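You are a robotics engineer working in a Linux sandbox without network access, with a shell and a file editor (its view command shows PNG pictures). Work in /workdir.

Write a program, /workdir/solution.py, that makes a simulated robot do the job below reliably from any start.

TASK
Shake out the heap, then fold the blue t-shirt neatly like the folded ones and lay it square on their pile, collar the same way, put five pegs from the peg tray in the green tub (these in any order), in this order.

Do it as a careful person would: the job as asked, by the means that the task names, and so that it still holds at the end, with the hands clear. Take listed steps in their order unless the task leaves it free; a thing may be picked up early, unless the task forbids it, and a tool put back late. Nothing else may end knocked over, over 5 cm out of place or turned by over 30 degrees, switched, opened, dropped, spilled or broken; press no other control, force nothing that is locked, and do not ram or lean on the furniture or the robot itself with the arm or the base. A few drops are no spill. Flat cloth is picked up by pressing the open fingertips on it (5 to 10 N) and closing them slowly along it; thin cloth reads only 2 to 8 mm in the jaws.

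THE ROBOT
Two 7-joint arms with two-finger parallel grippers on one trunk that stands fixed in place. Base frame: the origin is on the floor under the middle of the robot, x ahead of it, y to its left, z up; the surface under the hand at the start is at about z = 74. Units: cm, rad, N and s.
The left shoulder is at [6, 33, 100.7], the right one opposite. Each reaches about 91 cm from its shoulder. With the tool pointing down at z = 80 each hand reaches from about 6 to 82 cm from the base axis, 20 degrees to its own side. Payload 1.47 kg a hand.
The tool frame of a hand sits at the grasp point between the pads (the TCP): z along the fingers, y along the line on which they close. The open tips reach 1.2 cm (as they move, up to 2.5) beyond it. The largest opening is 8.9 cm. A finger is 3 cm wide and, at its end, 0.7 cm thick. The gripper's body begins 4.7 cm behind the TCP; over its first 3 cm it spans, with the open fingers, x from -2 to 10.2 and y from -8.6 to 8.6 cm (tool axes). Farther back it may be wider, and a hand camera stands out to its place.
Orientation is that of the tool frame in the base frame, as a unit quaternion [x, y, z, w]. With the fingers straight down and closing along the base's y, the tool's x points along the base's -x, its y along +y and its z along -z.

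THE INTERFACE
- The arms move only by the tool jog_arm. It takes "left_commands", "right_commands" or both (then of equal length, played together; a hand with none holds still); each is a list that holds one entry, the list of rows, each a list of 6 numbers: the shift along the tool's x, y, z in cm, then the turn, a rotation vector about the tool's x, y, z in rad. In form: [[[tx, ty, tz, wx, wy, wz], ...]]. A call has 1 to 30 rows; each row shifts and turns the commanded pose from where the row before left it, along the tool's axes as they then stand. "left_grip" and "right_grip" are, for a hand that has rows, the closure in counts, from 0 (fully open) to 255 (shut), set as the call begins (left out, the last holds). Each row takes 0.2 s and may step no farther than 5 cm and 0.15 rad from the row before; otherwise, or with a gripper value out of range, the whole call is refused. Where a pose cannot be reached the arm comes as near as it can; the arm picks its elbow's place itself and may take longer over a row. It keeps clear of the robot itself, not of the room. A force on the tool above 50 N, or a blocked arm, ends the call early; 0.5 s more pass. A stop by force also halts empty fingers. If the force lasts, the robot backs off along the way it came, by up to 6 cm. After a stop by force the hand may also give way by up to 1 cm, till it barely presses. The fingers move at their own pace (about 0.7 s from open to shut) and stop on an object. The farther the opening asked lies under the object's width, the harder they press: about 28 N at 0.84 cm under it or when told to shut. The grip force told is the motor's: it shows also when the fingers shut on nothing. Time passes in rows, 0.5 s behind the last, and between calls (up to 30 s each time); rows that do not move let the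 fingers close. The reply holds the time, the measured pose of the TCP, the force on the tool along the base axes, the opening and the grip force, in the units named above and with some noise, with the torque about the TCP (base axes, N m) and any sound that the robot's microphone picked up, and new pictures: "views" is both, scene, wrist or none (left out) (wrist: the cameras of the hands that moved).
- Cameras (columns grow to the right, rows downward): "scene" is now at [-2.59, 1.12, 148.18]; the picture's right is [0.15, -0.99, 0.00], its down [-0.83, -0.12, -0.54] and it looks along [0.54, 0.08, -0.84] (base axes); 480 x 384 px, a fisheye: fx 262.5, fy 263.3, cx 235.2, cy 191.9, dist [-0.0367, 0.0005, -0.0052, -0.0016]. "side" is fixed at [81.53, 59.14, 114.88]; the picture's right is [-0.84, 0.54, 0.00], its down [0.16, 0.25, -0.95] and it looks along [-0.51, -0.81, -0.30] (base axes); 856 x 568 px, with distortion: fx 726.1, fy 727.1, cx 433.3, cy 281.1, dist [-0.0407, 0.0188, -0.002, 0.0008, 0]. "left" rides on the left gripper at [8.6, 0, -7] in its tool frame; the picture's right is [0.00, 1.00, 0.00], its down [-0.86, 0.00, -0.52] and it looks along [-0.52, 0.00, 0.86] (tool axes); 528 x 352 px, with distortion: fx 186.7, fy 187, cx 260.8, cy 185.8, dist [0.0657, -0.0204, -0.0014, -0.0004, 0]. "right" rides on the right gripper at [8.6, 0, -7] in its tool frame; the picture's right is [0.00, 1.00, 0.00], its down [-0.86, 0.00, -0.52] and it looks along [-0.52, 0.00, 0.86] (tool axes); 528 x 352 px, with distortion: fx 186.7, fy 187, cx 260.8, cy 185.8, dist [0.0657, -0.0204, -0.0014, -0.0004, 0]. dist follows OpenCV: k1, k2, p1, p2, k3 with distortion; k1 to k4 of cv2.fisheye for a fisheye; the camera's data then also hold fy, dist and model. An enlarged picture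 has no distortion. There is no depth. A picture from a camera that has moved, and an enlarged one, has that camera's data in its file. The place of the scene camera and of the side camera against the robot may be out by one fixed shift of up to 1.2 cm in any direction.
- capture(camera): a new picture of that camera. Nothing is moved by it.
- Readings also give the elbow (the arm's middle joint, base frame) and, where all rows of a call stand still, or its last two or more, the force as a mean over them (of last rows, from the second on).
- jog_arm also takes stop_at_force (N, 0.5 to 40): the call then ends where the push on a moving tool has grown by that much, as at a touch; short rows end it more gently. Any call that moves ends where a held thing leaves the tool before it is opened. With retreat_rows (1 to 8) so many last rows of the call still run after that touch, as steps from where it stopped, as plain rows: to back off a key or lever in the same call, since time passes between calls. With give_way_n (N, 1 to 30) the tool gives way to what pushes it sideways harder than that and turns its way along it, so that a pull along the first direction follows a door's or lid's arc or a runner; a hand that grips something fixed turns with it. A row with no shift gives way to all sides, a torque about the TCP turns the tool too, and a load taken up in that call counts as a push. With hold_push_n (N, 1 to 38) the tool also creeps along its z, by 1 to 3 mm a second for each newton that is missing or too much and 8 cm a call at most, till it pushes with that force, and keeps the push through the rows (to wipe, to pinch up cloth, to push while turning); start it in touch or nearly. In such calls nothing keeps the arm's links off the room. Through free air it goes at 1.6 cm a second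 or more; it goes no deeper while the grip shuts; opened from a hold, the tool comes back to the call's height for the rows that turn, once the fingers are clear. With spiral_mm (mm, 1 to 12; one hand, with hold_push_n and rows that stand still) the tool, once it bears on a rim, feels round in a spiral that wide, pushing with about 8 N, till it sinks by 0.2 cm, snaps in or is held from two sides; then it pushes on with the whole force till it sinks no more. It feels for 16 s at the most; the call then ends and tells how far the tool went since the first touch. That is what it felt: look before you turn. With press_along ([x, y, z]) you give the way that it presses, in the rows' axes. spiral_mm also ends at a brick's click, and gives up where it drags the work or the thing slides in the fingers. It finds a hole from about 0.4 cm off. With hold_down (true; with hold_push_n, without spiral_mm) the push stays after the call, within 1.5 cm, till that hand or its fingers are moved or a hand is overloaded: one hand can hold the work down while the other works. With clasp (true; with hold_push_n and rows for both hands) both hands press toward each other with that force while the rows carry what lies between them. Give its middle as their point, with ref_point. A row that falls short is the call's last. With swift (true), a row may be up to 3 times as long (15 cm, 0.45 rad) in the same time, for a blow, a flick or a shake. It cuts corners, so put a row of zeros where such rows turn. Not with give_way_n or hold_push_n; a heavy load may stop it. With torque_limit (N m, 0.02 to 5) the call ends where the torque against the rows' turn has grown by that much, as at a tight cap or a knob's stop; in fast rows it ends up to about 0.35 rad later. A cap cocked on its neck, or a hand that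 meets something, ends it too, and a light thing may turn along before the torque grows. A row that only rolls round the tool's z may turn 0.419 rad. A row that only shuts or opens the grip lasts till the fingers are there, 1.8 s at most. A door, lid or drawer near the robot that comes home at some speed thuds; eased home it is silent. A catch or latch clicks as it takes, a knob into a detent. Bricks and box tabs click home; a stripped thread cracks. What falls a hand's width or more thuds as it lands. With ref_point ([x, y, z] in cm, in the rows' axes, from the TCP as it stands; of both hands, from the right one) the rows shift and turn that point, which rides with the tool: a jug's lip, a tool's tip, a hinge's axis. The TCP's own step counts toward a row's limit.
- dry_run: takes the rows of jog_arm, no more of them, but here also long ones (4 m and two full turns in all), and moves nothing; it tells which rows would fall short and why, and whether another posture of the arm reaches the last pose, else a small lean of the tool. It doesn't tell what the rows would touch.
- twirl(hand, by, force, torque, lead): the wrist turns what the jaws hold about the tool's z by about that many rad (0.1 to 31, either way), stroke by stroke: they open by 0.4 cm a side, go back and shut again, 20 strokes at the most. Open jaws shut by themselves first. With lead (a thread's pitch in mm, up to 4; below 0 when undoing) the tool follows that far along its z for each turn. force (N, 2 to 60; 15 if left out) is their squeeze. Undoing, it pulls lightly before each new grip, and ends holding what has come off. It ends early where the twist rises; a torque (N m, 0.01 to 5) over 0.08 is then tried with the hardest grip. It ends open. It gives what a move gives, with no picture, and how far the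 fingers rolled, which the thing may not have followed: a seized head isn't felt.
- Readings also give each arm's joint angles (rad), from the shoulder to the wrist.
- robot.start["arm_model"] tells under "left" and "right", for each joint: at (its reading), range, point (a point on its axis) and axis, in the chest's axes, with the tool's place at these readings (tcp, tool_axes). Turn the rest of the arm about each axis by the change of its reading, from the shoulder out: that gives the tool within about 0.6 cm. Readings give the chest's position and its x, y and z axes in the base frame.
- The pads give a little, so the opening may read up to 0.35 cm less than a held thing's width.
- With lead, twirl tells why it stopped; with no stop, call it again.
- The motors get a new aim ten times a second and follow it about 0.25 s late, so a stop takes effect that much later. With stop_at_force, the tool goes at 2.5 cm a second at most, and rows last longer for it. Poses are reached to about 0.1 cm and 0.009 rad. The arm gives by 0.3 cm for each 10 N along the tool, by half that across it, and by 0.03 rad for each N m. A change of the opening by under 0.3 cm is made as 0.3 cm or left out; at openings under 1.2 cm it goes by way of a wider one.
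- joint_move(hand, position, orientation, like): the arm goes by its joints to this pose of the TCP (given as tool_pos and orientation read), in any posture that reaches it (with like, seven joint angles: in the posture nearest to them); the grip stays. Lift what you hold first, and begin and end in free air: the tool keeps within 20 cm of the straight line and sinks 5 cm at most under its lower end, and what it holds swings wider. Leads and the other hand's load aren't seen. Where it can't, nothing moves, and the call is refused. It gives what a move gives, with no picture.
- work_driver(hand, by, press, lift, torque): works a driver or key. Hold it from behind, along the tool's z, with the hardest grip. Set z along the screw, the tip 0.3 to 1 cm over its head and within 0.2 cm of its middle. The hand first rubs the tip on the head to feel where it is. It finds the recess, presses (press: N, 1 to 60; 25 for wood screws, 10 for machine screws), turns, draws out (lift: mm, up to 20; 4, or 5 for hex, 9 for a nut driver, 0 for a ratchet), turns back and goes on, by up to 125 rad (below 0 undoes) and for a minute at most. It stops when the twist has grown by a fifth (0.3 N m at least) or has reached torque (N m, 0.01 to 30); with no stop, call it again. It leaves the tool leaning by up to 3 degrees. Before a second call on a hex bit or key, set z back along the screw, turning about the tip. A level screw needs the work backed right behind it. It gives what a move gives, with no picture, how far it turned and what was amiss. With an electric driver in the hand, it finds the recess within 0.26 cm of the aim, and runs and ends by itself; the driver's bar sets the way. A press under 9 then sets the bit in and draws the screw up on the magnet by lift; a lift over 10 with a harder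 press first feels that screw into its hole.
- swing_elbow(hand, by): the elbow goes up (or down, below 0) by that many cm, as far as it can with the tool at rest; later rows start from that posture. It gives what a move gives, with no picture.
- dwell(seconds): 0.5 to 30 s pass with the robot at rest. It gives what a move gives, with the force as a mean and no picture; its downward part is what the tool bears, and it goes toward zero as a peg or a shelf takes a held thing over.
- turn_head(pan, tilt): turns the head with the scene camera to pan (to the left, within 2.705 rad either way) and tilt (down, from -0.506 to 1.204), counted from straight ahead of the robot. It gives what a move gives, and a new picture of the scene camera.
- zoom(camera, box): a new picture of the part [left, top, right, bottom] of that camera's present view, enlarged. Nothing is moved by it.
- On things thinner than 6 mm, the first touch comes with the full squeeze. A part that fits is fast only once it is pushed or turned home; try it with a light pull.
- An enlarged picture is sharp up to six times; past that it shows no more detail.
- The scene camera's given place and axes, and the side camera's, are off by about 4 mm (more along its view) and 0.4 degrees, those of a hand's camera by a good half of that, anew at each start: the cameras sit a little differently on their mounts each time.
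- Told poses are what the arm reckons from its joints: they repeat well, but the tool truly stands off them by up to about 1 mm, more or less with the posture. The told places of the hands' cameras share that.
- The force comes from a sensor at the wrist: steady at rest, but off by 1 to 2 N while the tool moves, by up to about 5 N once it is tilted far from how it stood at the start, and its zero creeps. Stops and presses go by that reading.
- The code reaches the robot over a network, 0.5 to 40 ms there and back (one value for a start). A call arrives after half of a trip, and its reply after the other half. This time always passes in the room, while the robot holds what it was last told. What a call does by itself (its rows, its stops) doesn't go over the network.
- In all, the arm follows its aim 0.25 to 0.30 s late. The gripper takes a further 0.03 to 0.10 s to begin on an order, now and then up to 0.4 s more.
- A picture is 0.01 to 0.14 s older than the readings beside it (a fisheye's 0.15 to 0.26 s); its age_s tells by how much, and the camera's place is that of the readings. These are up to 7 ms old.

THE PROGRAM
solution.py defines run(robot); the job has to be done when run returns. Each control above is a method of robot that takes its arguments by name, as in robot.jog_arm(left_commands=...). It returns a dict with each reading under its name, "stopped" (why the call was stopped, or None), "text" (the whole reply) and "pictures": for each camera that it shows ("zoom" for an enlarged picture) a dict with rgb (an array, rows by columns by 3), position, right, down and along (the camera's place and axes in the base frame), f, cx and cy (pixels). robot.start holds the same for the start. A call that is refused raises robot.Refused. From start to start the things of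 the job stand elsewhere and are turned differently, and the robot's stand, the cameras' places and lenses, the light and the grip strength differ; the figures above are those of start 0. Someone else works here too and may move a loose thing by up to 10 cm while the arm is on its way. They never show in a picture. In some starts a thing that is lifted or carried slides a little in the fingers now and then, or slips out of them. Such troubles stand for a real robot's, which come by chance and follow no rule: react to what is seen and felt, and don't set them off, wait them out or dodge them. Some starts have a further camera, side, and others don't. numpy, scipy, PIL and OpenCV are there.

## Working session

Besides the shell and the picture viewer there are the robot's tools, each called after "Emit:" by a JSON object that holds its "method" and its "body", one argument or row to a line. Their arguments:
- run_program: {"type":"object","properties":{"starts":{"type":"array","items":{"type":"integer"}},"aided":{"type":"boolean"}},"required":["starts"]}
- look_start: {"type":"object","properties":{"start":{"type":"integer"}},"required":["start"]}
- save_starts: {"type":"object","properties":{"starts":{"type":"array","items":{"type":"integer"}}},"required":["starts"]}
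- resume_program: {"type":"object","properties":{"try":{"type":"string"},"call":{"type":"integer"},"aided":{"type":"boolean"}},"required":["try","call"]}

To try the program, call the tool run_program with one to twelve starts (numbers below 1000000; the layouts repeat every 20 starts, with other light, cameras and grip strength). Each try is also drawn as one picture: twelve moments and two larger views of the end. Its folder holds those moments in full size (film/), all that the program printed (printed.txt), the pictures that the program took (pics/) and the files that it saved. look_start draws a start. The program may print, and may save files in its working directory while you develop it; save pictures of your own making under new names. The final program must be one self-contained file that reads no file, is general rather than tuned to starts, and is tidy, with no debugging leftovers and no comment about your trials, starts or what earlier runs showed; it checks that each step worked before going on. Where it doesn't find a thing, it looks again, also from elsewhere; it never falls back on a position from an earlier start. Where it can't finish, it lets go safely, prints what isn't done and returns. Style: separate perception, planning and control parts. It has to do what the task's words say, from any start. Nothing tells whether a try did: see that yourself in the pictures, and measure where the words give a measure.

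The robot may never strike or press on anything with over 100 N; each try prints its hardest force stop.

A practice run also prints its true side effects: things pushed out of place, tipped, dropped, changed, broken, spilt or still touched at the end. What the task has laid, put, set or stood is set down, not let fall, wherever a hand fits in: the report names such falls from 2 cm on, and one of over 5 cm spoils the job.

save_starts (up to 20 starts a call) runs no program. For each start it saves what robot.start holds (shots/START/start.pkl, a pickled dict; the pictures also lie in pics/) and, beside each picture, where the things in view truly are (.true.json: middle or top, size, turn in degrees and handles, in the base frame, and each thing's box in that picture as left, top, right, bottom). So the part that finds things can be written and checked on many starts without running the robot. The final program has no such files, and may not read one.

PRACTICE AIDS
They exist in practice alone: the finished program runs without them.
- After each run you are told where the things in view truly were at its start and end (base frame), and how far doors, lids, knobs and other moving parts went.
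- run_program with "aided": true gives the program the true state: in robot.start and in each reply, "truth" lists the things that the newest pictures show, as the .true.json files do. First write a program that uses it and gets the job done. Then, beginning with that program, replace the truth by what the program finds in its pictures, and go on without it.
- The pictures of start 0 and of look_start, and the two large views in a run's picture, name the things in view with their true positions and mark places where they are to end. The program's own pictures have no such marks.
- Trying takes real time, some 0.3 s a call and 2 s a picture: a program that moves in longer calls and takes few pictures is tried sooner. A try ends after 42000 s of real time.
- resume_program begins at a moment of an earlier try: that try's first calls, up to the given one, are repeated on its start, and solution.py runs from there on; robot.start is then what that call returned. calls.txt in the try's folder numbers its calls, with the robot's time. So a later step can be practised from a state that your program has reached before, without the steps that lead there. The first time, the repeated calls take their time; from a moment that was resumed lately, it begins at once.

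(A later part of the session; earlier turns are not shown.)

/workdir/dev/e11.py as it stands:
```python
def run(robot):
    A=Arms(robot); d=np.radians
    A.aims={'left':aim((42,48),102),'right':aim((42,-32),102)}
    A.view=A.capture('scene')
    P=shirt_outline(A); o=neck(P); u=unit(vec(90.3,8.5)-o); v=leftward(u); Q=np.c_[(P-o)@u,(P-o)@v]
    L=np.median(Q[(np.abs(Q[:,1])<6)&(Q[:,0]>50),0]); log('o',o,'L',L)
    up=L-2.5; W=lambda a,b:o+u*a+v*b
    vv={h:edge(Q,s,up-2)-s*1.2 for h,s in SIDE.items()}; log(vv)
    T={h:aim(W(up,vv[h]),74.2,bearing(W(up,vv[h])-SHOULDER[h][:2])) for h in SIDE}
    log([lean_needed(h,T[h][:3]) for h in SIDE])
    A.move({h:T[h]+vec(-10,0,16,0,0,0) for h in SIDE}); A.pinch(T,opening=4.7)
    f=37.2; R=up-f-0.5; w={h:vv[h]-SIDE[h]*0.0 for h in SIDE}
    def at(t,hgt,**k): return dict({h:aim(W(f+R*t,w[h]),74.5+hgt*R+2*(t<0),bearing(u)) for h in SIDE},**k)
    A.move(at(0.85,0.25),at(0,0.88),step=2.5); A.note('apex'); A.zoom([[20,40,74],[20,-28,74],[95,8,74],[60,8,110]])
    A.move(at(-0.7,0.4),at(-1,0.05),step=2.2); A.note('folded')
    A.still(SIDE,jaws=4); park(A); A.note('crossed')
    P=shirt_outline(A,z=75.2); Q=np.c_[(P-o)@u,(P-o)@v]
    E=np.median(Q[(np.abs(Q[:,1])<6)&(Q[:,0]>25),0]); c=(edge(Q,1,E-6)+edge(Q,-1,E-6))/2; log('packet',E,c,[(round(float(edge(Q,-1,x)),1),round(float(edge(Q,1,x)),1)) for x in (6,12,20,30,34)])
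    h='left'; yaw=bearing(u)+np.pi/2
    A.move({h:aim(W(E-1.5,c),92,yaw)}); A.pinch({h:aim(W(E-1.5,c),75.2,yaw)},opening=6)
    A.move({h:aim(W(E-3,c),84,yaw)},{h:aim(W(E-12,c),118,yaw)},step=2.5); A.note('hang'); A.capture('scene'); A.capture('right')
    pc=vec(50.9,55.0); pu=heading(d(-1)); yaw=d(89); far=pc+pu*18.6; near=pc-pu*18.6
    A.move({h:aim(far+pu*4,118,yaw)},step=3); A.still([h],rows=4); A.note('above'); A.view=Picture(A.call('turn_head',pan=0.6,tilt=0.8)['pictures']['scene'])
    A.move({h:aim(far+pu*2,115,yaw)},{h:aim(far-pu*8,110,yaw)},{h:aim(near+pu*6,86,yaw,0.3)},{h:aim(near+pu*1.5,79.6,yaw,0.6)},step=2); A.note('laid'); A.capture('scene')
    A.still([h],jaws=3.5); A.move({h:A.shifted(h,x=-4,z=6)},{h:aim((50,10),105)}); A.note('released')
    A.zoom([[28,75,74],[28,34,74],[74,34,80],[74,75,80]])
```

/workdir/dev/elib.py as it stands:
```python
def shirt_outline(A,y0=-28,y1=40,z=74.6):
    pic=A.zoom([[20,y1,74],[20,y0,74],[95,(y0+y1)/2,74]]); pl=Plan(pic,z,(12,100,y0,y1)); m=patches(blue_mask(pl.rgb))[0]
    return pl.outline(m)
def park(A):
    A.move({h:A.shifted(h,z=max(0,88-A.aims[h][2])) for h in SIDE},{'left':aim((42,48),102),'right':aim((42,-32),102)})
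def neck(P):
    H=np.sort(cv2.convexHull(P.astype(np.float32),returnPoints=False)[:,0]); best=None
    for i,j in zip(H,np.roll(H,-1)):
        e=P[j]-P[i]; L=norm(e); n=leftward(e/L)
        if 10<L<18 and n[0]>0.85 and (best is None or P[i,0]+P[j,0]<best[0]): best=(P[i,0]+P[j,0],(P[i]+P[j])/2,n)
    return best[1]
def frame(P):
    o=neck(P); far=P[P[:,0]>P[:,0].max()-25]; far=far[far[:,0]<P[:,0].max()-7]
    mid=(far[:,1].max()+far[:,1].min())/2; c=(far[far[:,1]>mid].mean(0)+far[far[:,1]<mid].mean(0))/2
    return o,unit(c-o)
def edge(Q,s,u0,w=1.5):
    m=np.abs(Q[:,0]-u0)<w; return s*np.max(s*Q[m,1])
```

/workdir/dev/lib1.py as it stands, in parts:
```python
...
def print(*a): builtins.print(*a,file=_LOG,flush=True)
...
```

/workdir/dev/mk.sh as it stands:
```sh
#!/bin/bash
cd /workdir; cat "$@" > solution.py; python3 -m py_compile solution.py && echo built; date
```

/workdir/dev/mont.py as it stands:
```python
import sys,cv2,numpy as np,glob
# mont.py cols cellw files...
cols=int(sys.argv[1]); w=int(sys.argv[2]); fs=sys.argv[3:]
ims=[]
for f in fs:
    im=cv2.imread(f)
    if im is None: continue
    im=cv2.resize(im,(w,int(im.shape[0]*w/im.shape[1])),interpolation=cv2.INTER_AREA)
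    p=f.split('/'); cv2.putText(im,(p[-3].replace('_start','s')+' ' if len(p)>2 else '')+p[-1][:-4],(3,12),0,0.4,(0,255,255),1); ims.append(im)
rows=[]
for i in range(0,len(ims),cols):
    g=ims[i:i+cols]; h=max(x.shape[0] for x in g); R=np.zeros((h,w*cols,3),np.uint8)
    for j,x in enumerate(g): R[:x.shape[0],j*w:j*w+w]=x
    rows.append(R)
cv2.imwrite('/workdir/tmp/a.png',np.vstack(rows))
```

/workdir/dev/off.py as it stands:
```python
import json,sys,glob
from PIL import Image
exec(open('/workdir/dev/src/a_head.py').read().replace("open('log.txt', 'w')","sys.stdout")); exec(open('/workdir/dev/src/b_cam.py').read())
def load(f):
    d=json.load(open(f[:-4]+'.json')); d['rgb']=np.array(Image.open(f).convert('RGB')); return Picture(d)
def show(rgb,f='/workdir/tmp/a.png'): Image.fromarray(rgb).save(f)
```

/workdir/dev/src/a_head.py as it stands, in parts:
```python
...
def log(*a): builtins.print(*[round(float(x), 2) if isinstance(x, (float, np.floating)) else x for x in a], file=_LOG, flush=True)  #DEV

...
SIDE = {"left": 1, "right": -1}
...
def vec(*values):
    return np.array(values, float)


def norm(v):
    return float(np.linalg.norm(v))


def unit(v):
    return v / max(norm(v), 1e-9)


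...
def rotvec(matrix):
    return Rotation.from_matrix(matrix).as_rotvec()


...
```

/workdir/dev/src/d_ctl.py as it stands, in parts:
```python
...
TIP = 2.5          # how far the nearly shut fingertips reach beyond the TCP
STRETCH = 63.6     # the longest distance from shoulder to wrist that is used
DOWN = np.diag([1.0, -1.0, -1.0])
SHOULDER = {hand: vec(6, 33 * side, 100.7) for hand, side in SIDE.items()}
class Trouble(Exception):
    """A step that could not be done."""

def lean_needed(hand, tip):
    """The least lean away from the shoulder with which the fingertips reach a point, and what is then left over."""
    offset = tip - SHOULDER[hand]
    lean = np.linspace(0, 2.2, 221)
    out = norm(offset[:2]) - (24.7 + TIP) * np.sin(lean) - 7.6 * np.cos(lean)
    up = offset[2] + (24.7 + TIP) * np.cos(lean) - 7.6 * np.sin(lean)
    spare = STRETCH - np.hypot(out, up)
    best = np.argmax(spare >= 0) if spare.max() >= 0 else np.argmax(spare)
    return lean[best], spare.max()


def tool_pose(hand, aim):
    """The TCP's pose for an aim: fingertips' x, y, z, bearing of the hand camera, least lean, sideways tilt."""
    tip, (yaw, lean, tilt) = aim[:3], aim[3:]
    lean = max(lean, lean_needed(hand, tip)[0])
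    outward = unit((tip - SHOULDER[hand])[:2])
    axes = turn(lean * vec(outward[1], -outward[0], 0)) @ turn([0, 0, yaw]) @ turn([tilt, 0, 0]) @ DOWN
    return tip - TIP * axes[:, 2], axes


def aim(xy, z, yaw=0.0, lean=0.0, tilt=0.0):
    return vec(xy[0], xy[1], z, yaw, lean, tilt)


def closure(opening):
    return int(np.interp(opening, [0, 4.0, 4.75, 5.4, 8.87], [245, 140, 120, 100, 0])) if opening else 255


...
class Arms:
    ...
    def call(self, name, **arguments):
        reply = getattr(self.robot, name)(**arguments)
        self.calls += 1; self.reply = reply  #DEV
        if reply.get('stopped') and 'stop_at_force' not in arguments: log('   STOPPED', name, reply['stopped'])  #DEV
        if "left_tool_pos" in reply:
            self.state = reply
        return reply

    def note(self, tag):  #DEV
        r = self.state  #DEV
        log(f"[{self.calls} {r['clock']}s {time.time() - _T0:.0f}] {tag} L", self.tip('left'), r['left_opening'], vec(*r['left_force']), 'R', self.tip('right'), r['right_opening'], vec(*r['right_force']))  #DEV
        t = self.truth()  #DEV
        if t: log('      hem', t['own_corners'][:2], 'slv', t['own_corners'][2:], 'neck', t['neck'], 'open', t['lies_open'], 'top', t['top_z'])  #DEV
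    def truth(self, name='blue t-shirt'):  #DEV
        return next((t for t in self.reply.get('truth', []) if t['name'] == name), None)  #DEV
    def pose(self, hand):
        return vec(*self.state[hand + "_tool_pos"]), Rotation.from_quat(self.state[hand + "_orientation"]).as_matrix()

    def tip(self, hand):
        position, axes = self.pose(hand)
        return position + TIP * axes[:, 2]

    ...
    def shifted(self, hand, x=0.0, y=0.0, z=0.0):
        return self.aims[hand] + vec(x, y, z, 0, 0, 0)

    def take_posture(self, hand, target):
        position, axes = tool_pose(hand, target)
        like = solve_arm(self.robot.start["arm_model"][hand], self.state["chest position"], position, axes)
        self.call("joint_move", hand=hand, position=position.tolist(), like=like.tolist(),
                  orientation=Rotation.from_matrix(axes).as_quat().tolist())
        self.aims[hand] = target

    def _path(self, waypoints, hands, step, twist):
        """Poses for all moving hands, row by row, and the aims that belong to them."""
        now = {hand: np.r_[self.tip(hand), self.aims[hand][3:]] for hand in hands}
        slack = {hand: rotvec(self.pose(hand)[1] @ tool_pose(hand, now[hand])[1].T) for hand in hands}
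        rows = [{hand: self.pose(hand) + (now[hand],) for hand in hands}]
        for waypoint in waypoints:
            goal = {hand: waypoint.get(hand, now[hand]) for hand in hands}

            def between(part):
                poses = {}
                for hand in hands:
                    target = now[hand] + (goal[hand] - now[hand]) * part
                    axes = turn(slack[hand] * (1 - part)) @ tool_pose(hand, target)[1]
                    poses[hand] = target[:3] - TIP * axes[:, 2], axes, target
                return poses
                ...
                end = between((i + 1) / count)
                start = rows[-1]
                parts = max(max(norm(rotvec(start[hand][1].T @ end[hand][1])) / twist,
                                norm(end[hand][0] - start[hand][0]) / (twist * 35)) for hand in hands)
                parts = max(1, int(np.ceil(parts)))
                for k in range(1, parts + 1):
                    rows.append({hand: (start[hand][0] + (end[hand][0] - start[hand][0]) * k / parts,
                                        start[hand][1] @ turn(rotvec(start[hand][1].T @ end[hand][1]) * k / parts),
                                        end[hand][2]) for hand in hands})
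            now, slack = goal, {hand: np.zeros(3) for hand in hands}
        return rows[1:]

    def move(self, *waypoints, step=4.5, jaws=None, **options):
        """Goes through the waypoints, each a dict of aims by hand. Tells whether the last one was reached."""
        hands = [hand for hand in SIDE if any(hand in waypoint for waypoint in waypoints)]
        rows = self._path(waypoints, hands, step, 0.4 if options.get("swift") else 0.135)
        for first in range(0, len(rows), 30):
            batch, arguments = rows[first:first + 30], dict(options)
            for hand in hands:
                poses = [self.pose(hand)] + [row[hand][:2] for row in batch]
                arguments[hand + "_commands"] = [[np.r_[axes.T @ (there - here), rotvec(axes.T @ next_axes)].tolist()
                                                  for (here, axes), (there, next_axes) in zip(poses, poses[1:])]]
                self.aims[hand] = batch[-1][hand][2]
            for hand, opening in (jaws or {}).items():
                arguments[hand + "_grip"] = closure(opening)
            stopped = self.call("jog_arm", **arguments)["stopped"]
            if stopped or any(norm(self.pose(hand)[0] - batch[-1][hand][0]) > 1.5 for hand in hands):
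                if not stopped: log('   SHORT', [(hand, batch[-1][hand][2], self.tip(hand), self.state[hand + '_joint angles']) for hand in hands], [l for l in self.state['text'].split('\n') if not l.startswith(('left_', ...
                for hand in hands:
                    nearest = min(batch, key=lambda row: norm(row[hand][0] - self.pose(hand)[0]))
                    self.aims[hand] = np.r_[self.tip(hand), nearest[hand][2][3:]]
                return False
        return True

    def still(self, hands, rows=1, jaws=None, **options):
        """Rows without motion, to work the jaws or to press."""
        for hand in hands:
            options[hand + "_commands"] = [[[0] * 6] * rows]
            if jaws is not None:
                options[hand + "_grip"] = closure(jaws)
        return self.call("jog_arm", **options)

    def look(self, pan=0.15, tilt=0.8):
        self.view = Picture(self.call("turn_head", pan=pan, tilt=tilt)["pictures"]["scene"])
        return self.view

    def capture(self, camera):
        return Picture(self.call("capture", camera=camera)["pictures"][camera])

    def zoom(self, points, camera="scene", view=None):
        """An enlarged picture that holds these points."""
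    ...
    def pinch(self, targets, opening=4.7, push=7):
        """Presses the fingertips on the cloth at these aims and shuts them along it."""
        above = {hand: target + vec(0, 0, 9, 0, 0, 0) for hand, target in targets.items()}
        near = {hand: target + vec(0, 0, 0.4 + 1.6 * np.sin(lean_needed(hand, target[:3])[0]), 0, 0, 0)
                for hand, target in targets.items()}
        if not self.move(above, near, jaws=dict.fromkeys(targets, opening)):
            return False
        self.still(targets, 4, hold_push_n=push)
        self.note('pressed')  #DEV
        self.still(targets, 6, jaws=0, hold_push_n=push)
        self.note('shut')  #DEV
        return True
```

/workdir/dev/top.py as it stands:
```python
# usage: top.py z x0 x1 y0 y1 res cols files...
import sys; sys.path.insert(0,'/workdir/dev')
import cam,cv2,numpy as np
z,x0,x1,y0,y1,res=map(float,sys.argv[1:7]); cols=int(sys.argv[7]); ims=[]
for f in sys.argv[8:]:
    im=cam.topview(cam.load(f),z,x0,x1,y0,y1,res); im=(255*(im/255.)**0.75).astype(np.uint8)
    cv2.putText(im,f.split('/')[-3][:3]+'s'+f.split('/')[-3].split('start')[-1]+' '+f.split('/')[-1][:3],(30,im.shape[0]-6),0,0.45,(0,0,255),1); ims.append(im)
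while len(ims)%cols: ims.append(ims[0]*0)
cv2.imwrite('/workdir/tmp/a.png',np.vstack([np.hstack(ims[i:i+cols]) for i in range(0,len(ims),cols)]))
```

```bash
cd /workdir; cut -c1-420 runs/016_start13/log.txt; ls runs/016_start13/pics/*.png
```

```text
o [22.8  6. ] L 67.92
{'left': np.float64(11.629025138659104), 'right': np.float64(-13.34895969833164)}
[(np.float64(0.49), np.float64(4.983529191136171)), (np.float64(0.8300000000000001), np.float64(0.6328737589748101))]
[5 225.0s 553] pressed L [88.4 19.9 74.8] 4.67 [-1.1  0.1  4.5] R [89.1 -4.7 75.3] 4.67 [-1.  -0.6  1.3]
      hem [[91.1, 3.0, 76.7], [91.0, 13.1, 76.3]] slv [[36.3, 20.4, 75.0], [37.4, -1.7, 74.9]] neck [26.1, 6.6, 74.2] open 0.57 top 78.8
[6 230.8s 620] shut L [88.7 19.8 74.9] 0.4 [-0.3  0.   7.8] R [89.7 -4.4 75.4] 0.4 [-2.1 -0.6  7.5]
      hem [[92.3, 1.6, 76.2], [91.5, 14.6, 76.2]] slv [[37.2, 20.5, 75.0], [38.3, -1.8, 75.0]] neck [27.0, 6.6, 74.2] open 0.57 top 78.7
   SHORT [('left', array([59.5, 19. , 98.9,  0. ,  0. ,  0. ]), array([87.8, 19.9, 75. ]), [0.161, 1.325, -0.002, 0.656, 0.003, 0.712, 0.024]), ('right', array([60.4, -6. , 98.9,  0. ,  0. ,  0. ]), array([89.2, -4.5, 75.3]), [0.36, 1.536, -0.119, 0.44, 0.171, 0.431, -0.037])] ['right hand out of reach, approached as far as the arm can: row 1 (row 1: the arm is stretched; short by 0.4 cm and 0.052 rad)', "left joints
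[7 231.7s 631] apex L [87.8 19.9 75. ] 0.4 [ 0.5 -0.4  1.6] R [89.2 -4.5 75.3] 0.4 [-0.1  0.3  4. ]
      hem [[91.8, 1.4, 76.2], [90.8, 14.8, 76.2]] slv [[37.2, 20.5, 75.0], [38.2, -1.8, 75.0]] neck [27.0, 6.6, 74.2] open 0.57 top 78.6
   SHORT [('left', array([31.8, 17.9, 77.9,  0. ,  0. ,  0. ]), array([86.7, 19.9, 75.1]), [0.159, 1.307, 0.002, 0.658, 0.005, 0.78, 0.024]), ('right', array([32.7, -7. , 77.9,  0. ,  0. ,  0. ]), array([88.5, -4.6, 75.3]), [0.36, 1.527, -0.12, 0.415, 0.161, 0.522, -0.023])] ['right hand out of reach, approached as far as the arm can: row 1 (row 1: the arm is stretched; short by 0.3 cm and 0.052 rad)', "left joints a
[9 232.7s 643] folded L [86.7 19.9 75.1] 0.4 [ 0.2 -0.2 -0.1] R [88.5 -4.6 75.3] 0.4 [-0.4  0.3  2.6]
      hem [[91.0, 1.4, 76.2], [89.8, 14.9, 76.2]] slv [[37.2, 20.5, 75.0], [38.2, -1.8, 75.0]] neck [27.0, 6.6, 74.2] open 0.56 top 78.6
[11 239.8s 670] crossed L [ 41.9  47.7 102. ] 4.0 [-0.2  0.2 -0.2] R [ 41.9 -31.6 102.3] 4.0 [-0.2  0.1  0.1]
      hem [[91.4, 2.2, 76.2], [90.4, 14.0, 76.2]] slv [[37.2, 20.5, 75.0], [38.2, -1.8, 75.0]] neck [27.0, 6.6, 74.2] open 0.57 top 78.6
packet 67.31 -0.85 [(-13.2, 11.6), (-15.0, 13.2), (-16.4, 15.0), (-17.3, 13.3), (-17.3, 13.3)]
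[15 248.0s 691] pressed L [89.2  7.2 76. ] 6.0 [-0.6  0.2  2.4] R [ 41.9 -31.6 102.3] 4.0 [-0.2  0.2  0.1]
      hem [[91.9, 1.9, 76.2], [91.0, 14.1, 76.2]] slv [[37.2, 20.5, 75.0], [38.2, -1.8, 75.0]] neck [27.0, 6.6, 74.2] open 0.58 top 78.6
[16 249.8s 704] shut L [89.6  7.2 75.3] 0.0 [-0.1  0.3 -0.2] R [ 41.9 -31.6 102.3] 4.0 [0.  0.2 0. ]
      hem [[92.5, 1.9, 76.2], [91.5, 14.1, 76.2]] slv [[37.3, 20.5, 75.0], [38.3, -1.8, 75.0]] neck [27.0, 6.6, 74.2] open 0.57 top 78.6
[17 254.2s 713] hang L [ 78.3   6.9 117.4] 0.0 [ 2.1 -0.7 -8.5] R [ 42.  -31.6 102.2] 4.0 [-0.3  0.3  0. ]
      hem [[92.5, 1.9, 76.2], [91.5, 14.1, 76.2]] slv [[37.3, 20.5, 75.0], [38.3, -1.8, 75.0]] neck [27.0, 6.6, 74.2] open 0.57 top 78.6
   STOPPED jog_arm stopped in row 6 (left hand): the force on the tool passed its limit at 50 N (the readings are from after the stop); the commanded pose is now the measured one
[21 257.2s 717] above L [ 77.4  16.8 116.5] 0.0 [-1.7 -1.3 -4.6] R [ 42.  -31.6 102.3] 4.0 [-0.1  0.2  0. ]
      hem [[92.5, 1.9, 76.2], [91.5, 14.1, 76.2]] slv [[37.3, 20.5, 75.0], [38.3, -1.8, 75.0]] neck [27.0, 6.6, 74.2] open 0.57 top 78.6
   STOPPED jog_arm stopped in row 8 (left hand): the arm was blocked; the commanded pose is now the measured one
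[23 260.5s 720] laid L [ 75.7  27.4 115.9] 0.0 [-0.1  0.9 -1.5] R [ 41.9 -31.5 102.3] 4.0 [-0.2  0.1  0.1]
      hem [[92.5, 1.9, 76.2], [91.5, 14.1, 76.2]] slv [[37.3, 20.5, 75.0], [38.3, -1.8, 75.0]] neck [27.0, 6.6, 74.2] open 0.57 top 78.6
   STOPPED jog_arm stopped in row 6 (left hand): the force on the tool passed its limit at 50 N (the readings are from after the stop); the commanded pose is now the measured one
[26 264.2s 723] released L [ 68.8  25.7 116.2] 3.6 [-1.4  0.1  4. ] R [ 41.9 -31.6 102.3] 4.0 [-0.1 -0.1  0.6]
      hem [[92.5, 1.9, 76.2], [91.5, 14.1, 76.2]] slv [[37.3, 20.5, 75.0], [38.3, -1.8, 75.0]] neck [27.0, 6.6, 74.2] open 0.57 top 78.6
runs/016_start13/pics/137_zoom.png
runs/016_start13/pics/138_scene.png
runs/016_start13/pics/139_zoom.png
runs/016_start13/pics/146_zoom.png
runs/016_start13/pics/150_zoom.png
runs/016_start13/pics/157_scene.png
runs/016_start13/pics/158_right.png
runs/016_start13/pics/161_scene.png
runs/016_start13/pics/163_scene.png
runs/016_start13/pics/166_zoom.png
```

```bash
cd /workdir; python3 - <<'E'
s=open('dev/src/d_ctl.py').read()
a=s.index('def lean_needed'); b=s.index('def tool_pose')
s=s[:a]+'''def lean_needed(hand, tip):
    """The least lean away from the shoulder with which the fingertips reach a point, and what is then left over.

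    The hand also leans to keep its wrist from under the shelves' front edge.
    """
    offset = tip - SHOULDER[hand]
    lean = np.linspace(0, 2.2, 221)
    out = norm(offset[:2]) - (24.7 + TIP) * np.sin(lean) - 7.6 * np.cos(lean)
    up = offset[2] + (24.7 + TIP) * np.cos(lean) - 7.6 * np.sin(lean)
    spare = STRETCH - np.hypot(out, up)
    back = np.linspace(0, 30, 31)[:, None]
    x = tip[0] - back * np.sin(lean) * unit(offset[:2])[0]
    z = tip[2] + back * np.cos(lean)
    free = np.maximum(SHELF[0] - x, SHELF[1] - z).min(0)
    both = np.minimum(spare, free)
    best = np.argmax(both >= 0) if both.max() >= 0 else np.argmax(both)
    return lean[best], both.max()


'''+s[b:]
s=s.replace('''DOWN = np.diag''','''SHELF = (57, 124)  # the hand's axis stays in front of this x or under this z
DOWN = np.diag''').replace("STRETCH = 63.6 ","STRETCH = 63.0 ")
a=s.index('    def move(self'); b=s.index('    def still')
s=s[:a]+'''    def move(self, *waypoints, step=4.5, jaws=None, **options):
        """Goes through the waypoints, each a dict of aims by hand. A hand that falls short draws back and goes on."""
        hands = [hand for hand in SIDE if any(hand in waypoint for waypoint in waypoints)]
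        for hand, opening in (jaws or {}).items():
            options[hand + "_grip"] = closure(opening)
        for _ in range(4):
            rows = self._path(waypoints, hands, step, 0.4 if options.get("swift") else 0.135)
            row = self._play(rows, hands, options)
            if row is None:
                return True
            if self.state["stopped"]:
                if "stop_at_force" in options:
                    return False
                raise Trouble("a hand was stopped on its way: " + self.state["stopped"])
            waypoints = waypoints[row["leg"]:]
            self.call("jog_arm", **{hand + "_commands": [[[0, 0, -0.7, 0, 0, 0]] * 2] for hand in hands})
        raise Trouble("a place was out of reach")

    def _play(self, rows, hands, options):
        """Sends the rows. If they end early, gives the one at which that happened."""
        for first in range(0, len(rows), 30):
            batch, arguments = rows[first:first + 30], dict(options)
            for hand in hands:
                poses = [self.pose(hand)] + [row[hand][:2] for row in batch]
                arguments[hand + "_commands"] = [[np.r_[axes.T @ (there - here), rotvec(axes.T @ next_axes)].tolist()
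                                                  for (here, axes), (there, next_axes) in zip(poses, poses[1:])]]
            stopped = self.call("jog_arm", **arguments)["stopped"]
            off = [max(norm(self.pose(hand)[0] - row[hand][0]) for hand in hands) for row in batch]
            ended = bool(stopped) or off[-1] > 1.5
            row = batch[np.argmin(off)] if ended else batch[-1]
            self.aims.update({hand: row[hand][2] for hand in hands})
            if ended:
                if not stopped: log('   SHORT', [(hand, batch[-1][hand][2], self.tip(hand), self.state[hand + '_joint angles']) for hand in hands], [l for l in self.state['text'].split('\\n') if 'row' in l])  #DEV
                return row
        return None

'''+s[b:]
s=s.replace("for waypoint in waypoints:\n            goal","for leg, waypoint in enumerate(waypoints):\n            goal")
s=s.replace('''                                        end[hand][2]) for hand in hands})
''','''                                        end[hand][2]) for hand in hands})
                    rows[-1]["leg"] = leg
''')
a=s.index('        if not self.move(above, near')
s=s[:a]+'''        self.move(above, near, jaws=dict.fromkeys(targets, opening))
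        down = unit(-sum(self.pose(hand)[1][2] for hand in targets)).tolist()
        self.still(targets, 4, hold_push_n=push, press_along=down)
        self.note('pressed')  #DEV
        self.still(targets, 6, jaws=0, hold_push_n=push, press_along=down)
        self.note('shut')  #DEV

'''
open('dev/src/d_ctl.py','w').write(s)
s=open('dev/e11.py').read()
s=s.replace("up=L-2.5","up=L-5").replace("A.note('crossed')","A.note('crossed'); assert A.truth()['own_corners'][0][0]<50")
open('dev/e11.py','w').write(s)
E
python3 - <<'E'
exec(open('/workdir/dev/off.py').read()); exec(open('/workdir/dev/src/d_ctl.py').read())
for p in [(73,55,118),(69,55,113),(60,55,108),(55,55,104),(50,7,118),(44,30,143),(23,30,143),(80,30,84),(86,30,77),(60,20,99),(81,60,116)]: print(p,lean_needed('left',vec(*p)))
E
dev/mk.sh dev/src/a_head.py dev/src/b_cam.py dev/src/d_ctl.py dev/elib.py dev/e11.py
```

```text
(73, 55, 118) (np.float64(1.22), np.float64(6.0))
(69, 55, 113) (np.float64(0.85), np.float64(11.0))
(60, 55, 108) (np.float64(0.2), np.float64(16.0))
(55, 55, 104) (np.float64(0.0), np.float64(20.0))
(50, 7, 118) (np.float64(0.0), np.float64(7.0))
(44, 30, 143) (np.float64(0.59), np.float64(13.0))
(23, 30, 143) (np.float64(0.48), np.float64(34.0))
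(80, 30, 84) (np.float64(0.16), np.float64(15.321258504161321))
(86, 30, 77) (np.float64(0.38), np.float64(7.75114922783537))
(60, 20, 99) (np.float64(0.12), np.float64(25.0))
(81, 60, 116) (np.float64(1.26), np.float64(8.0))
built
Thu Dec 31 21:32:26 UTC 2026
```

Emit:
{"method": "resume_program", "body": {
  "try": "015_start13",
  "call": 106,
  "aided": true
}}

```text
start 13: the program crashed; ended at 241 s after 13 calls; force stops 0; side effects: none; picture: runs/017_start13/film.png
truly, at the start (base frame, cm): blue t-shirt middle [54.7, 9.7, 78.4], its own corners (two of the hem, then the upper outer ends) [[45.2, 8.8, 74.5], [55.7, 11.5, 74.2], [46.7, -3.0, 75.1], [47.7, 15.7, 74.1]], the middle of its top edge [65.6, 6.5, 74.5], 12% lying open; peg middle [40.9, -22.3, 75.3], turned 77.0 degrees; tub top [57.7, -32.7, 74.4], turned -94.0 degrees; peg middle [38.1, -29.9, 75.3], turned 78.0 degrees; peg middle [37.7, -38.0, 75.3], turned 80.0 degrees; peg middle [37.9, -34.0, 75.3], turned 71.0 degrees; peg middle [40.7, -26.4, 75.3], turned 70.0 degrees; peg tray middle [38.9, -30.1, 74.6], turned 75.0 degrees; green tub middle [57.7, -32.7, 77.0], turned -94.0 degrees
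truly, at the end (base frame, cm): blue t-shirt middle [40.6, 5.6, 75.6], its own corners (two of the hem, then the upper outer ends) [[40.3, 0.0, 79.6], [39.7, 12.3, 78.2], [35.1, 20.8, 75.1], [35.7, -1.4, 74.7]], the middle of its top edge [25.0, 7.0, 73.6], 26% lying open; peg middle [40.8, -22.5, 75.3], turned 78.0 degrees; tub top [57.7, -32.7, 74.4], turned -94.0 degrees; peg middle [38.1, -30.1, 75.3], turned 79.0 degrees; peg middle [37.6, -38.2, 75.3], turned 81.0 degrees; peg middle [37.9, -34.1, 75.3], turned 72.0 degrees; peg middle [40.6, -26.6, 75.3], turned 71.0 degrees; peg tray middle [38.8, -30.3, 74.6], turned 76.0 degrees; green tub middle [57.7, -32.7, 77.0], turned -94.0 degrees; folded t-shirt middle [50.9, 55.0, 77.4], turned -91.0 degrees; folded t-shirt middle [51.8, 54.8, 75.4], turned -90.0 degrees; linen tray middle [51.1, 54.4, 74.6], turned -89.0 degrees
Traceback (most recent call last):
  File "solution.py", line 402, in run
    A.still(SIDE,jaws=4); park(A); A.note('crossed'); assert A.truth()['own_corners'][0][0]<50
                          ~~~~^^^
  File "solution.py", line 374, in park
    A.move({h:A.shifted(h,z=max(0,88-A.aims[h][2])) for h in SIDE},{'left':aim((42,48),102),'right':aim((42,-32),102)})
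    ~~~~~~^^^^^^^^^^^^^^^^^^^^^^^^^^^^^^^^^^^^^^^^^^^^^^^^^^^^^^^^^^^^^^^^^^^^^^^^^^^^^^^^^^^^^^^^^^^^^^^^^^^^^^^^^^^^^
  File "solution.py", line 312, in move
    raise Trouble("a hand was stopped on its way: " + self.state["stopped"])
<run_path>.Trouble: a hand was stopped on its way: stopped in row 9 (right hand): the arm was blocked (upper arm on something outside); the commanded pose is now the measured one
```

```bash
cd /workdir; cut -c1-520 runs/017_start13/log.txt; ls runs/017_start13/pics/*.png; ls runs/017_start13/film; python3 dev/mont.py 3 520 runs/017_start13/pics/146_zoom.png $(ls runs/017_start13/film/* | tail -2)
```

```text
o [22.8  6. ] L 67.9
{'left': np.float64(11.919079195666834), 'right': np.float64(-13.474184025643948)}
[(np.float64(0.39), np.float64(6.790728609495211)), (np.float64(0.66), np.float64(2.377361281998411))]
[5 223.9s 25] pressed L [85.1 20.2 74.7] 4.67 [-0.3 -0.3  5.4] R [86.3 -5.  75. ] 4.72 [-1.7 -0.4  6. ]
      hem [[90.9, 3.0, 76.7], [90.6, 13.3, 76.3]] slv [[36.2, 20.3, 75.0], [37.4, -1.7, 74.9]] neck [26.1, 6.5, 74.2] open 0.57 top 78.8
[6 226.5s 54] shut L [85.2 20.  74.8] 0.35 [-0.8 -1.9  7.1] R [86.2 -4.9 75.1] 0.35 [-1.7  1.4  6.9]
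      hem [[90.9, 2.2, 76.6], [90.2, 14.3, 76.1]] slv [[36.9, 20.4, 75.0], [37.7, -1.8, 75.0]] neck [26.5, 6.6, 74.2] open 0.57 top 78.7
   SHORT [('left', array([59.5, 19.3, 96.7,  0. ,  0. ,  0. ]), array([72.9, 19.9, 85.8]), [0.211, 0.883, -0.03, 0.974, 0.019, 1.3, 0.223]), ('right', array([60.4, -6.1, 96.7,  0. ,  0. ,  0. ]), array([75. , -5.8, 85.3]), [3.054, -1.398, -1.564, 0.833, -1.51, 1.531, 0.714])] ['right hand out of reach, approached as far as the arm can: row 8 (row 8: joint 1 at its end (1 is at the shoulder); short by 1.1 cm and 0.035 rad)']
[9 232.6s 129] apex L [59.5 19.2 96.6] 0.35 [ 0.  -0.6 -0.9] R [60.5 -6.1 96.6] 0.32 [-0.3  0.5 -0.1]
      hem [[65.1, 0.3, 92.5], [64.6, 13.8, 93.6]] slv [[36.9, 20.4, 75.0], [37.7, -1.8, 75.0]] neck [26.5, 6.6, 74.2] open 0.33 top 99.1
[11 236.6s 184] folded L [34.3 18.2 77.8] 0.35 [ 0.2 -0.5  0.2] R [35.2 -7.2 77.9] 0.32 [0.2 0.9 0.2]
      hem [[40.2, -0.9, 79.5], [40.1, 12.9, 78.2]] slv [[35.4, 20.7, 75.0], [35.7, -1.4, 74.8]] neck [25.0, 7.0, 73.6] open 0.26 top 80.7
   STOPPED jog_arm stopped in row 9 (right hand): the arm was blocked (upper arm on something outside); the commanded pose is now the measured one
runs/017_start13/pics/138_zoom.png
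runs/017_start13/pics/139_scene.png
runs/017_start13/pics/140_zoom.png
runs/017_start13/pics/149_zoom.png
00_216s.png
01_216s.png
02_216s.png
03_216s.png
04_216s.png
05_216s.png
06_229s.png
07_229s.png
08_229s.png
09_229s.png
10_241s.png
11_241s.png
[ WARN:0@0.007] global loadsave.cpp:275 findDecoder imread_('runs/017_start13/pics/146_zoom.png'): can't open/read file: check file path/integrity
```

View /workdir/tmp/a.png

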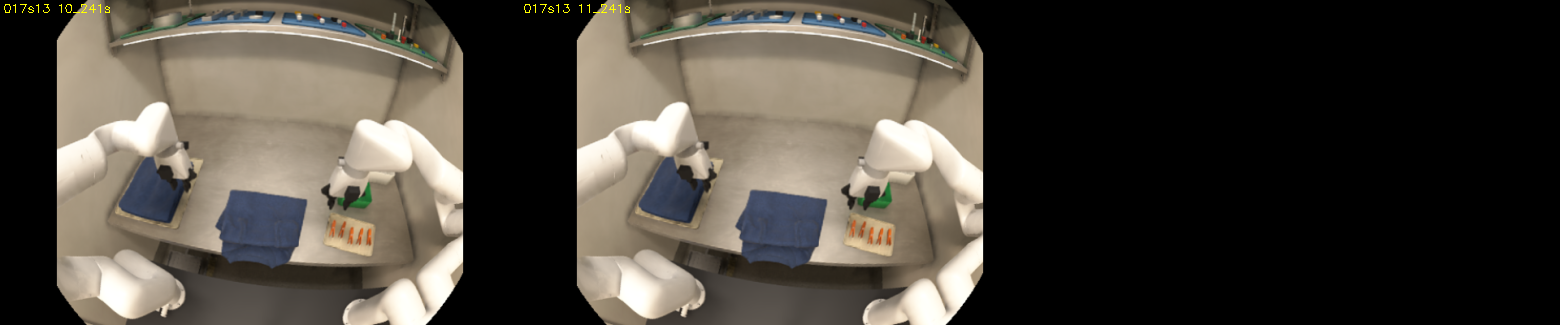

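```bash
cd /workdir; python3 - <<'E'
s=open('dev/src/d_ctl.py').read()
s=s.replace('''        above = {hand: target + vec(0, 0, 9, 0, 0, 0) for hand, target in targets.items()}
''','''        for hand, target in targets.items():
            self.take_posture(hand, target + vec(0, 0, 15, 0, 0, 0))
''').replace("self.move(above, near, jaws=","self.move(near, jaws=")
s=s.replace('''    def _path(''','''    def park(self, hands=SIDE):
        """Lifts the empty hands and puts them aside, out of the head's view of the table."""
        low = {hand: self.shifted(hand, z=88 - self.aims[hand][2]) for hand in hands if self.aims[hand][2] < 87}
        if low:
            self.move(low)
        for hand in sorted(hands, key=lambda hand: -SIDE[hand] * self.aims[hand][1]):
            self.take_posture(hand, PARK[hand])

    def _path(''')
s=s.replace('''def closure(''','''PARK = {"left": aim((42, 48), 102), "right": aim((42, -32), 102)}


def closure(''')
s=s.replace("vec(*r['right_force']))  #DEV","vec(*r['right_force']), 'j1j3', vec(*r['left_joint angles'])[[0, 2]], vec(*r['right_joint angles'])[[0, 2]])  #DEV")
open('dev/src/d_ctl.py','w').write(s)
s=open('dev/elib.py').read()
a=s.index('def park'); b=s.index('def neck')
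open('dev/elib.py','w').write(s[:a]+s[b:])
s=open('dev/e11.py').read()
s=s.replace("park(A)","A.park()").replace("A.move({h:T[h]+vec(-10,0,16,0,0,0) for h in SIDE}); ","").replace("A.move({h:aim(W(E-1.5,c),92,yaw)}); ","")
open('dev/e11.py','w').write(s)
E
dev/mk.sh dev/src/a_head.py dev/src/b_cam.py dev/src/d_ctl.py dev/elib.py dev/e11.py
```

```text
built
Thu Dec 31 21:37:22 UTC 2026
```

Emit:
{"method": "resume_program", "body": {
  "try": "015_start13",
  "call": 106,
  "aided": true
}}

```text
start 13: the program crashed; ended at 247 s after 15 calls; force stops 0; side effects: none; picture: runs/018_start13/film.png
truly, at the start (base frame, cm): blue t-shirt middle [54.7, 9.7, 78.4], its own corners (two of the hem, then the upper outer ends) [[45.2, 8.8, 74.5], [55.7, 11.5, 74.2], [46.7, -3.0, 75.1], [47.7, 15.7, 74.1]], the middle of its top edge [65.6, 6.5, 74.5], 12% lying open; peg middle [40.9, -22.3, 75.3], turned 77.0 degrees; tub top [57.7, -32.7, 74.4], turned -94.0 degrees; peg middle [38.1, -29.9, 75.3], turned 78.0 degrees; peg middle [37.7, -38.0, 75.3], turned 80.0 degrees; peg middle [37.9, -34.0, 75.3], turned 71.0 degrees; peg middle [40.7, -26.4, 75.3], turned 70.0 degrees; peg tray middle [38.9, -30.1, 74.6], turned 75.0 degrees; green tub middle [57.7, -32.7, 77.0], turned -94.0 degrees
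truly, at the end (base frame, cm): blue t-shirt middle [40.8, 5.6, 75.6], its own corners (two of the hem, then the upper outer ends) [[40.0, 0.5, 79.2], [39.5, 12.1, 78.1], [34.5, 20.7, 74.8], [35.7, -1.4, 74.7]], the middle of its top edge [24.9, 6.9, 73.3], 26% lying open; peg middle [40.8, -22.5, 75.3], turned 78.0 degrees; tub top [57.7, -32.7, 74.4], turned -94.0 degrees; peg middle [38.1, -30.1, 75.3], turned 79.0 degrees; peg middle [37.6, -38.2, 75.3], turned 81.0 degrees; peg middle [37.9, -34.1, 75.3], turned 72.0 degrees; peg middle [40.6, -26.6, 75.3], turned 71.0 degrees; folded t-shirt middle [50.9, 55.0, 77.4], turned -91.0 degrees; peg tray middle [38.8, -30.3, 74.6], turned 76.0 degrees; folded t-shirt middle [51.8, 54.8, 75.4], turned -90.0 degrees; linen tray middle [51.1, 54.4, 74.6], turned -89.0 degrees; green tub middle [57.7, -32.7, 77.0], turned -94.0 degrees
Traceback (most recent call last):
  File "solution.py", line 414, in run
    E=np.median(Q[(np.abs(Q[:,1])<6)&(Q[:,0]>25),0]); c=(edge(Q,1,E-6)+edge(Q,-1,E-6))/2; log('packet',E,c,[(round(float(edge(Q,-1,x)),1),round(float(edge(Q,1,x)),1)) for x in (6,12,20,30,34)])
                                                                                                                         ~~~~^^^^^^^^
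  File "solution.py", line 396, in edge
    m=np.abs(Q[:,0]-u0)<w; return s*np.max(s*Q[m,1])
                                    ~~~~~~^^^^^^^^^^
ValueError: zero-size array to reduction operation maximum which has no identity
```

```bash
cd /workdir; cut -c1-220 runs/018_start13/log.txt; ls runs/018_start13/pics/*.png; python3 dev/mont.py 2 640 $(ls runs/018_start13/pics/*zoom.png | tail -2)
```

```text
o [22.8  6. ] L 67.9
{'left': np.float64(11.919079195666834), 'right': np.float64(-13.474184025643948)}
[(np.float64(0.39), np.float64(6.790728609495211)), (np.float64(0.66), np.float64(2.377361281998411))]
[6 224.2s 21] pressed L [85.1 20.2 74.7] 4.67 [-0.8  0.3  5.3] R [86.4 -5.  75.1] 4.72 [-1.4 -1.   4.7] j1j3 [0.1 0.1] [0.3 0.1]
      hem [[90.8, 3.0, 76.7], [90.6, 13.3, 76.3]] slv [[36.2, 20.3, 75.0], [37.4, -1.7, 74.9]] neck [26.1, 6.5, 74.2] open 0.57 top 78.8
[7 230.7s 96] shut L [85.2 20.  74.8] 0.35 [-0.8 -2.1  7.2] R [86.5 -4.8 75.2] 0.45 [-1.9  0.5  7.4] j1j3 [0.1 0.1] [0.3 0.1]
      hem [[91.0, 2.3, 76.6], [90.6, 14.5, 76.1]] slv [[36.8, 20.4, 75.0], [37.7, -1.8, 75.0]] neck [26.5, 6.6, 74.2] open 0.57 top 78.7
[8 235.3s 146] apex L [59.5 19.4 96. ] 0.35 [ 0.4 -0.2 -0.2] R [60.5 -6.  96.2] 0.45 [-0.2  0.6 -0.3] j1j3 [0.2 0. ] [0.4 0.1]
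      hem [[64.9, 0.4, 91.9], [64.4, 13.9, 92.5]] slv [[36.8, 20.4, 75.0], [37.7, -1.8, 75.0]] neck [26.5, 6.6, 74.2] open 0.33 top 98.2
[10 239.2s 192] folded L [34.2 18.2 77.9] 0.35 [ 0.3 -0.2 -0.2] R [35.1 -7.1 77.9] 0.45 [0.1 0.6 0.4] j1j3 [0.3 0.2] [0.5 0.2]
      hem [[40.1, -0.6, 79.3], [39.9, 12.9, 78.0]] slv [[34.4, 20.7, 74.8], [35.7, -1.4, 74.7]] neck [24.9, 6.9, 73.3] open 0.26 top 80.1
[14 246.5s 224] crossed L [ 42.1  47.9 102. ] 3.97 [ 0.   0.2 -0.3] R [ 42. -32. 102.] 4.03 [-0.1  0.2  0. ] j1j3 [-0.1 -0.2] [0. 0.]
      hem [[40.0, 0.5, 79.2], [39.5, 12.1, 78.1]] slv [[34.5, 20.7, 74.8], [35.7, -1.4, 74.7]] neck [24.9, 6.9, 73.3] open 0.26 top 79.8
runs/018_start13/pics/138_zoom.png
runs/018_start13/pics/139_scene.png
runs/018_start13/pics/140_zoom.png
runs/018_start13/pics/148_zoom.png
runs/018_start13/pics/155_zoom.png
```

View /workdir/tmp/a.png

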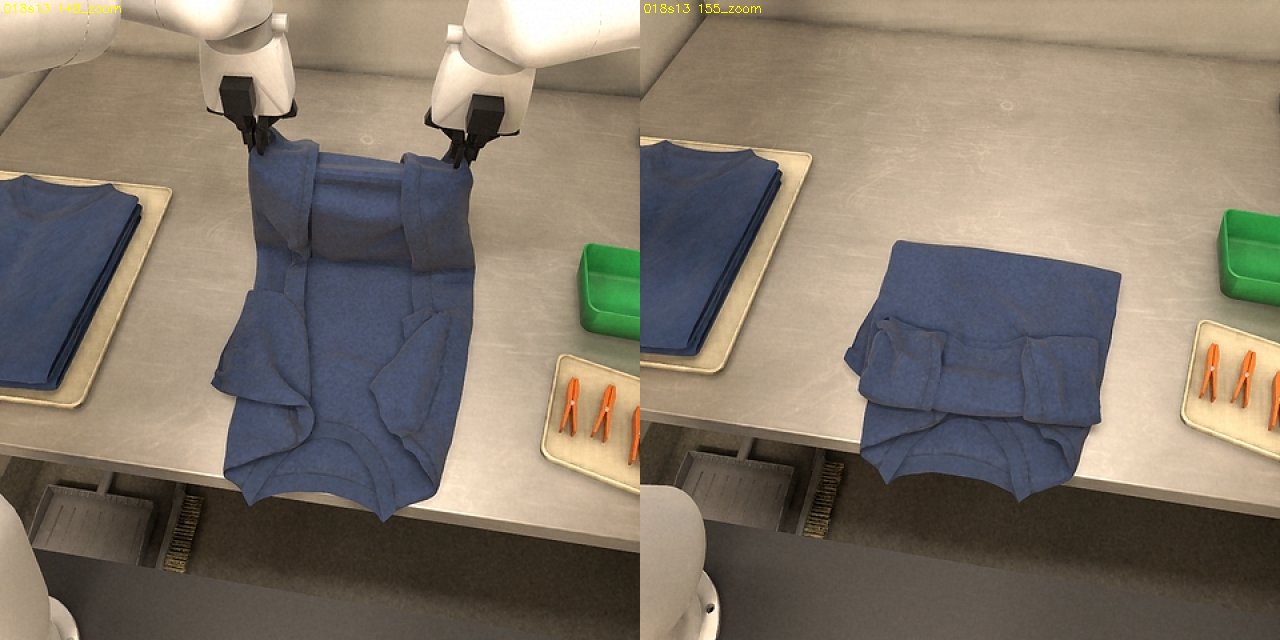

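```bash
cd /workdir; python3 dev/top.py 75.5 15 75 -15 75 0.1 1 runs/018_start13/pics/155_zoom.png
```

```text
(no output)
```

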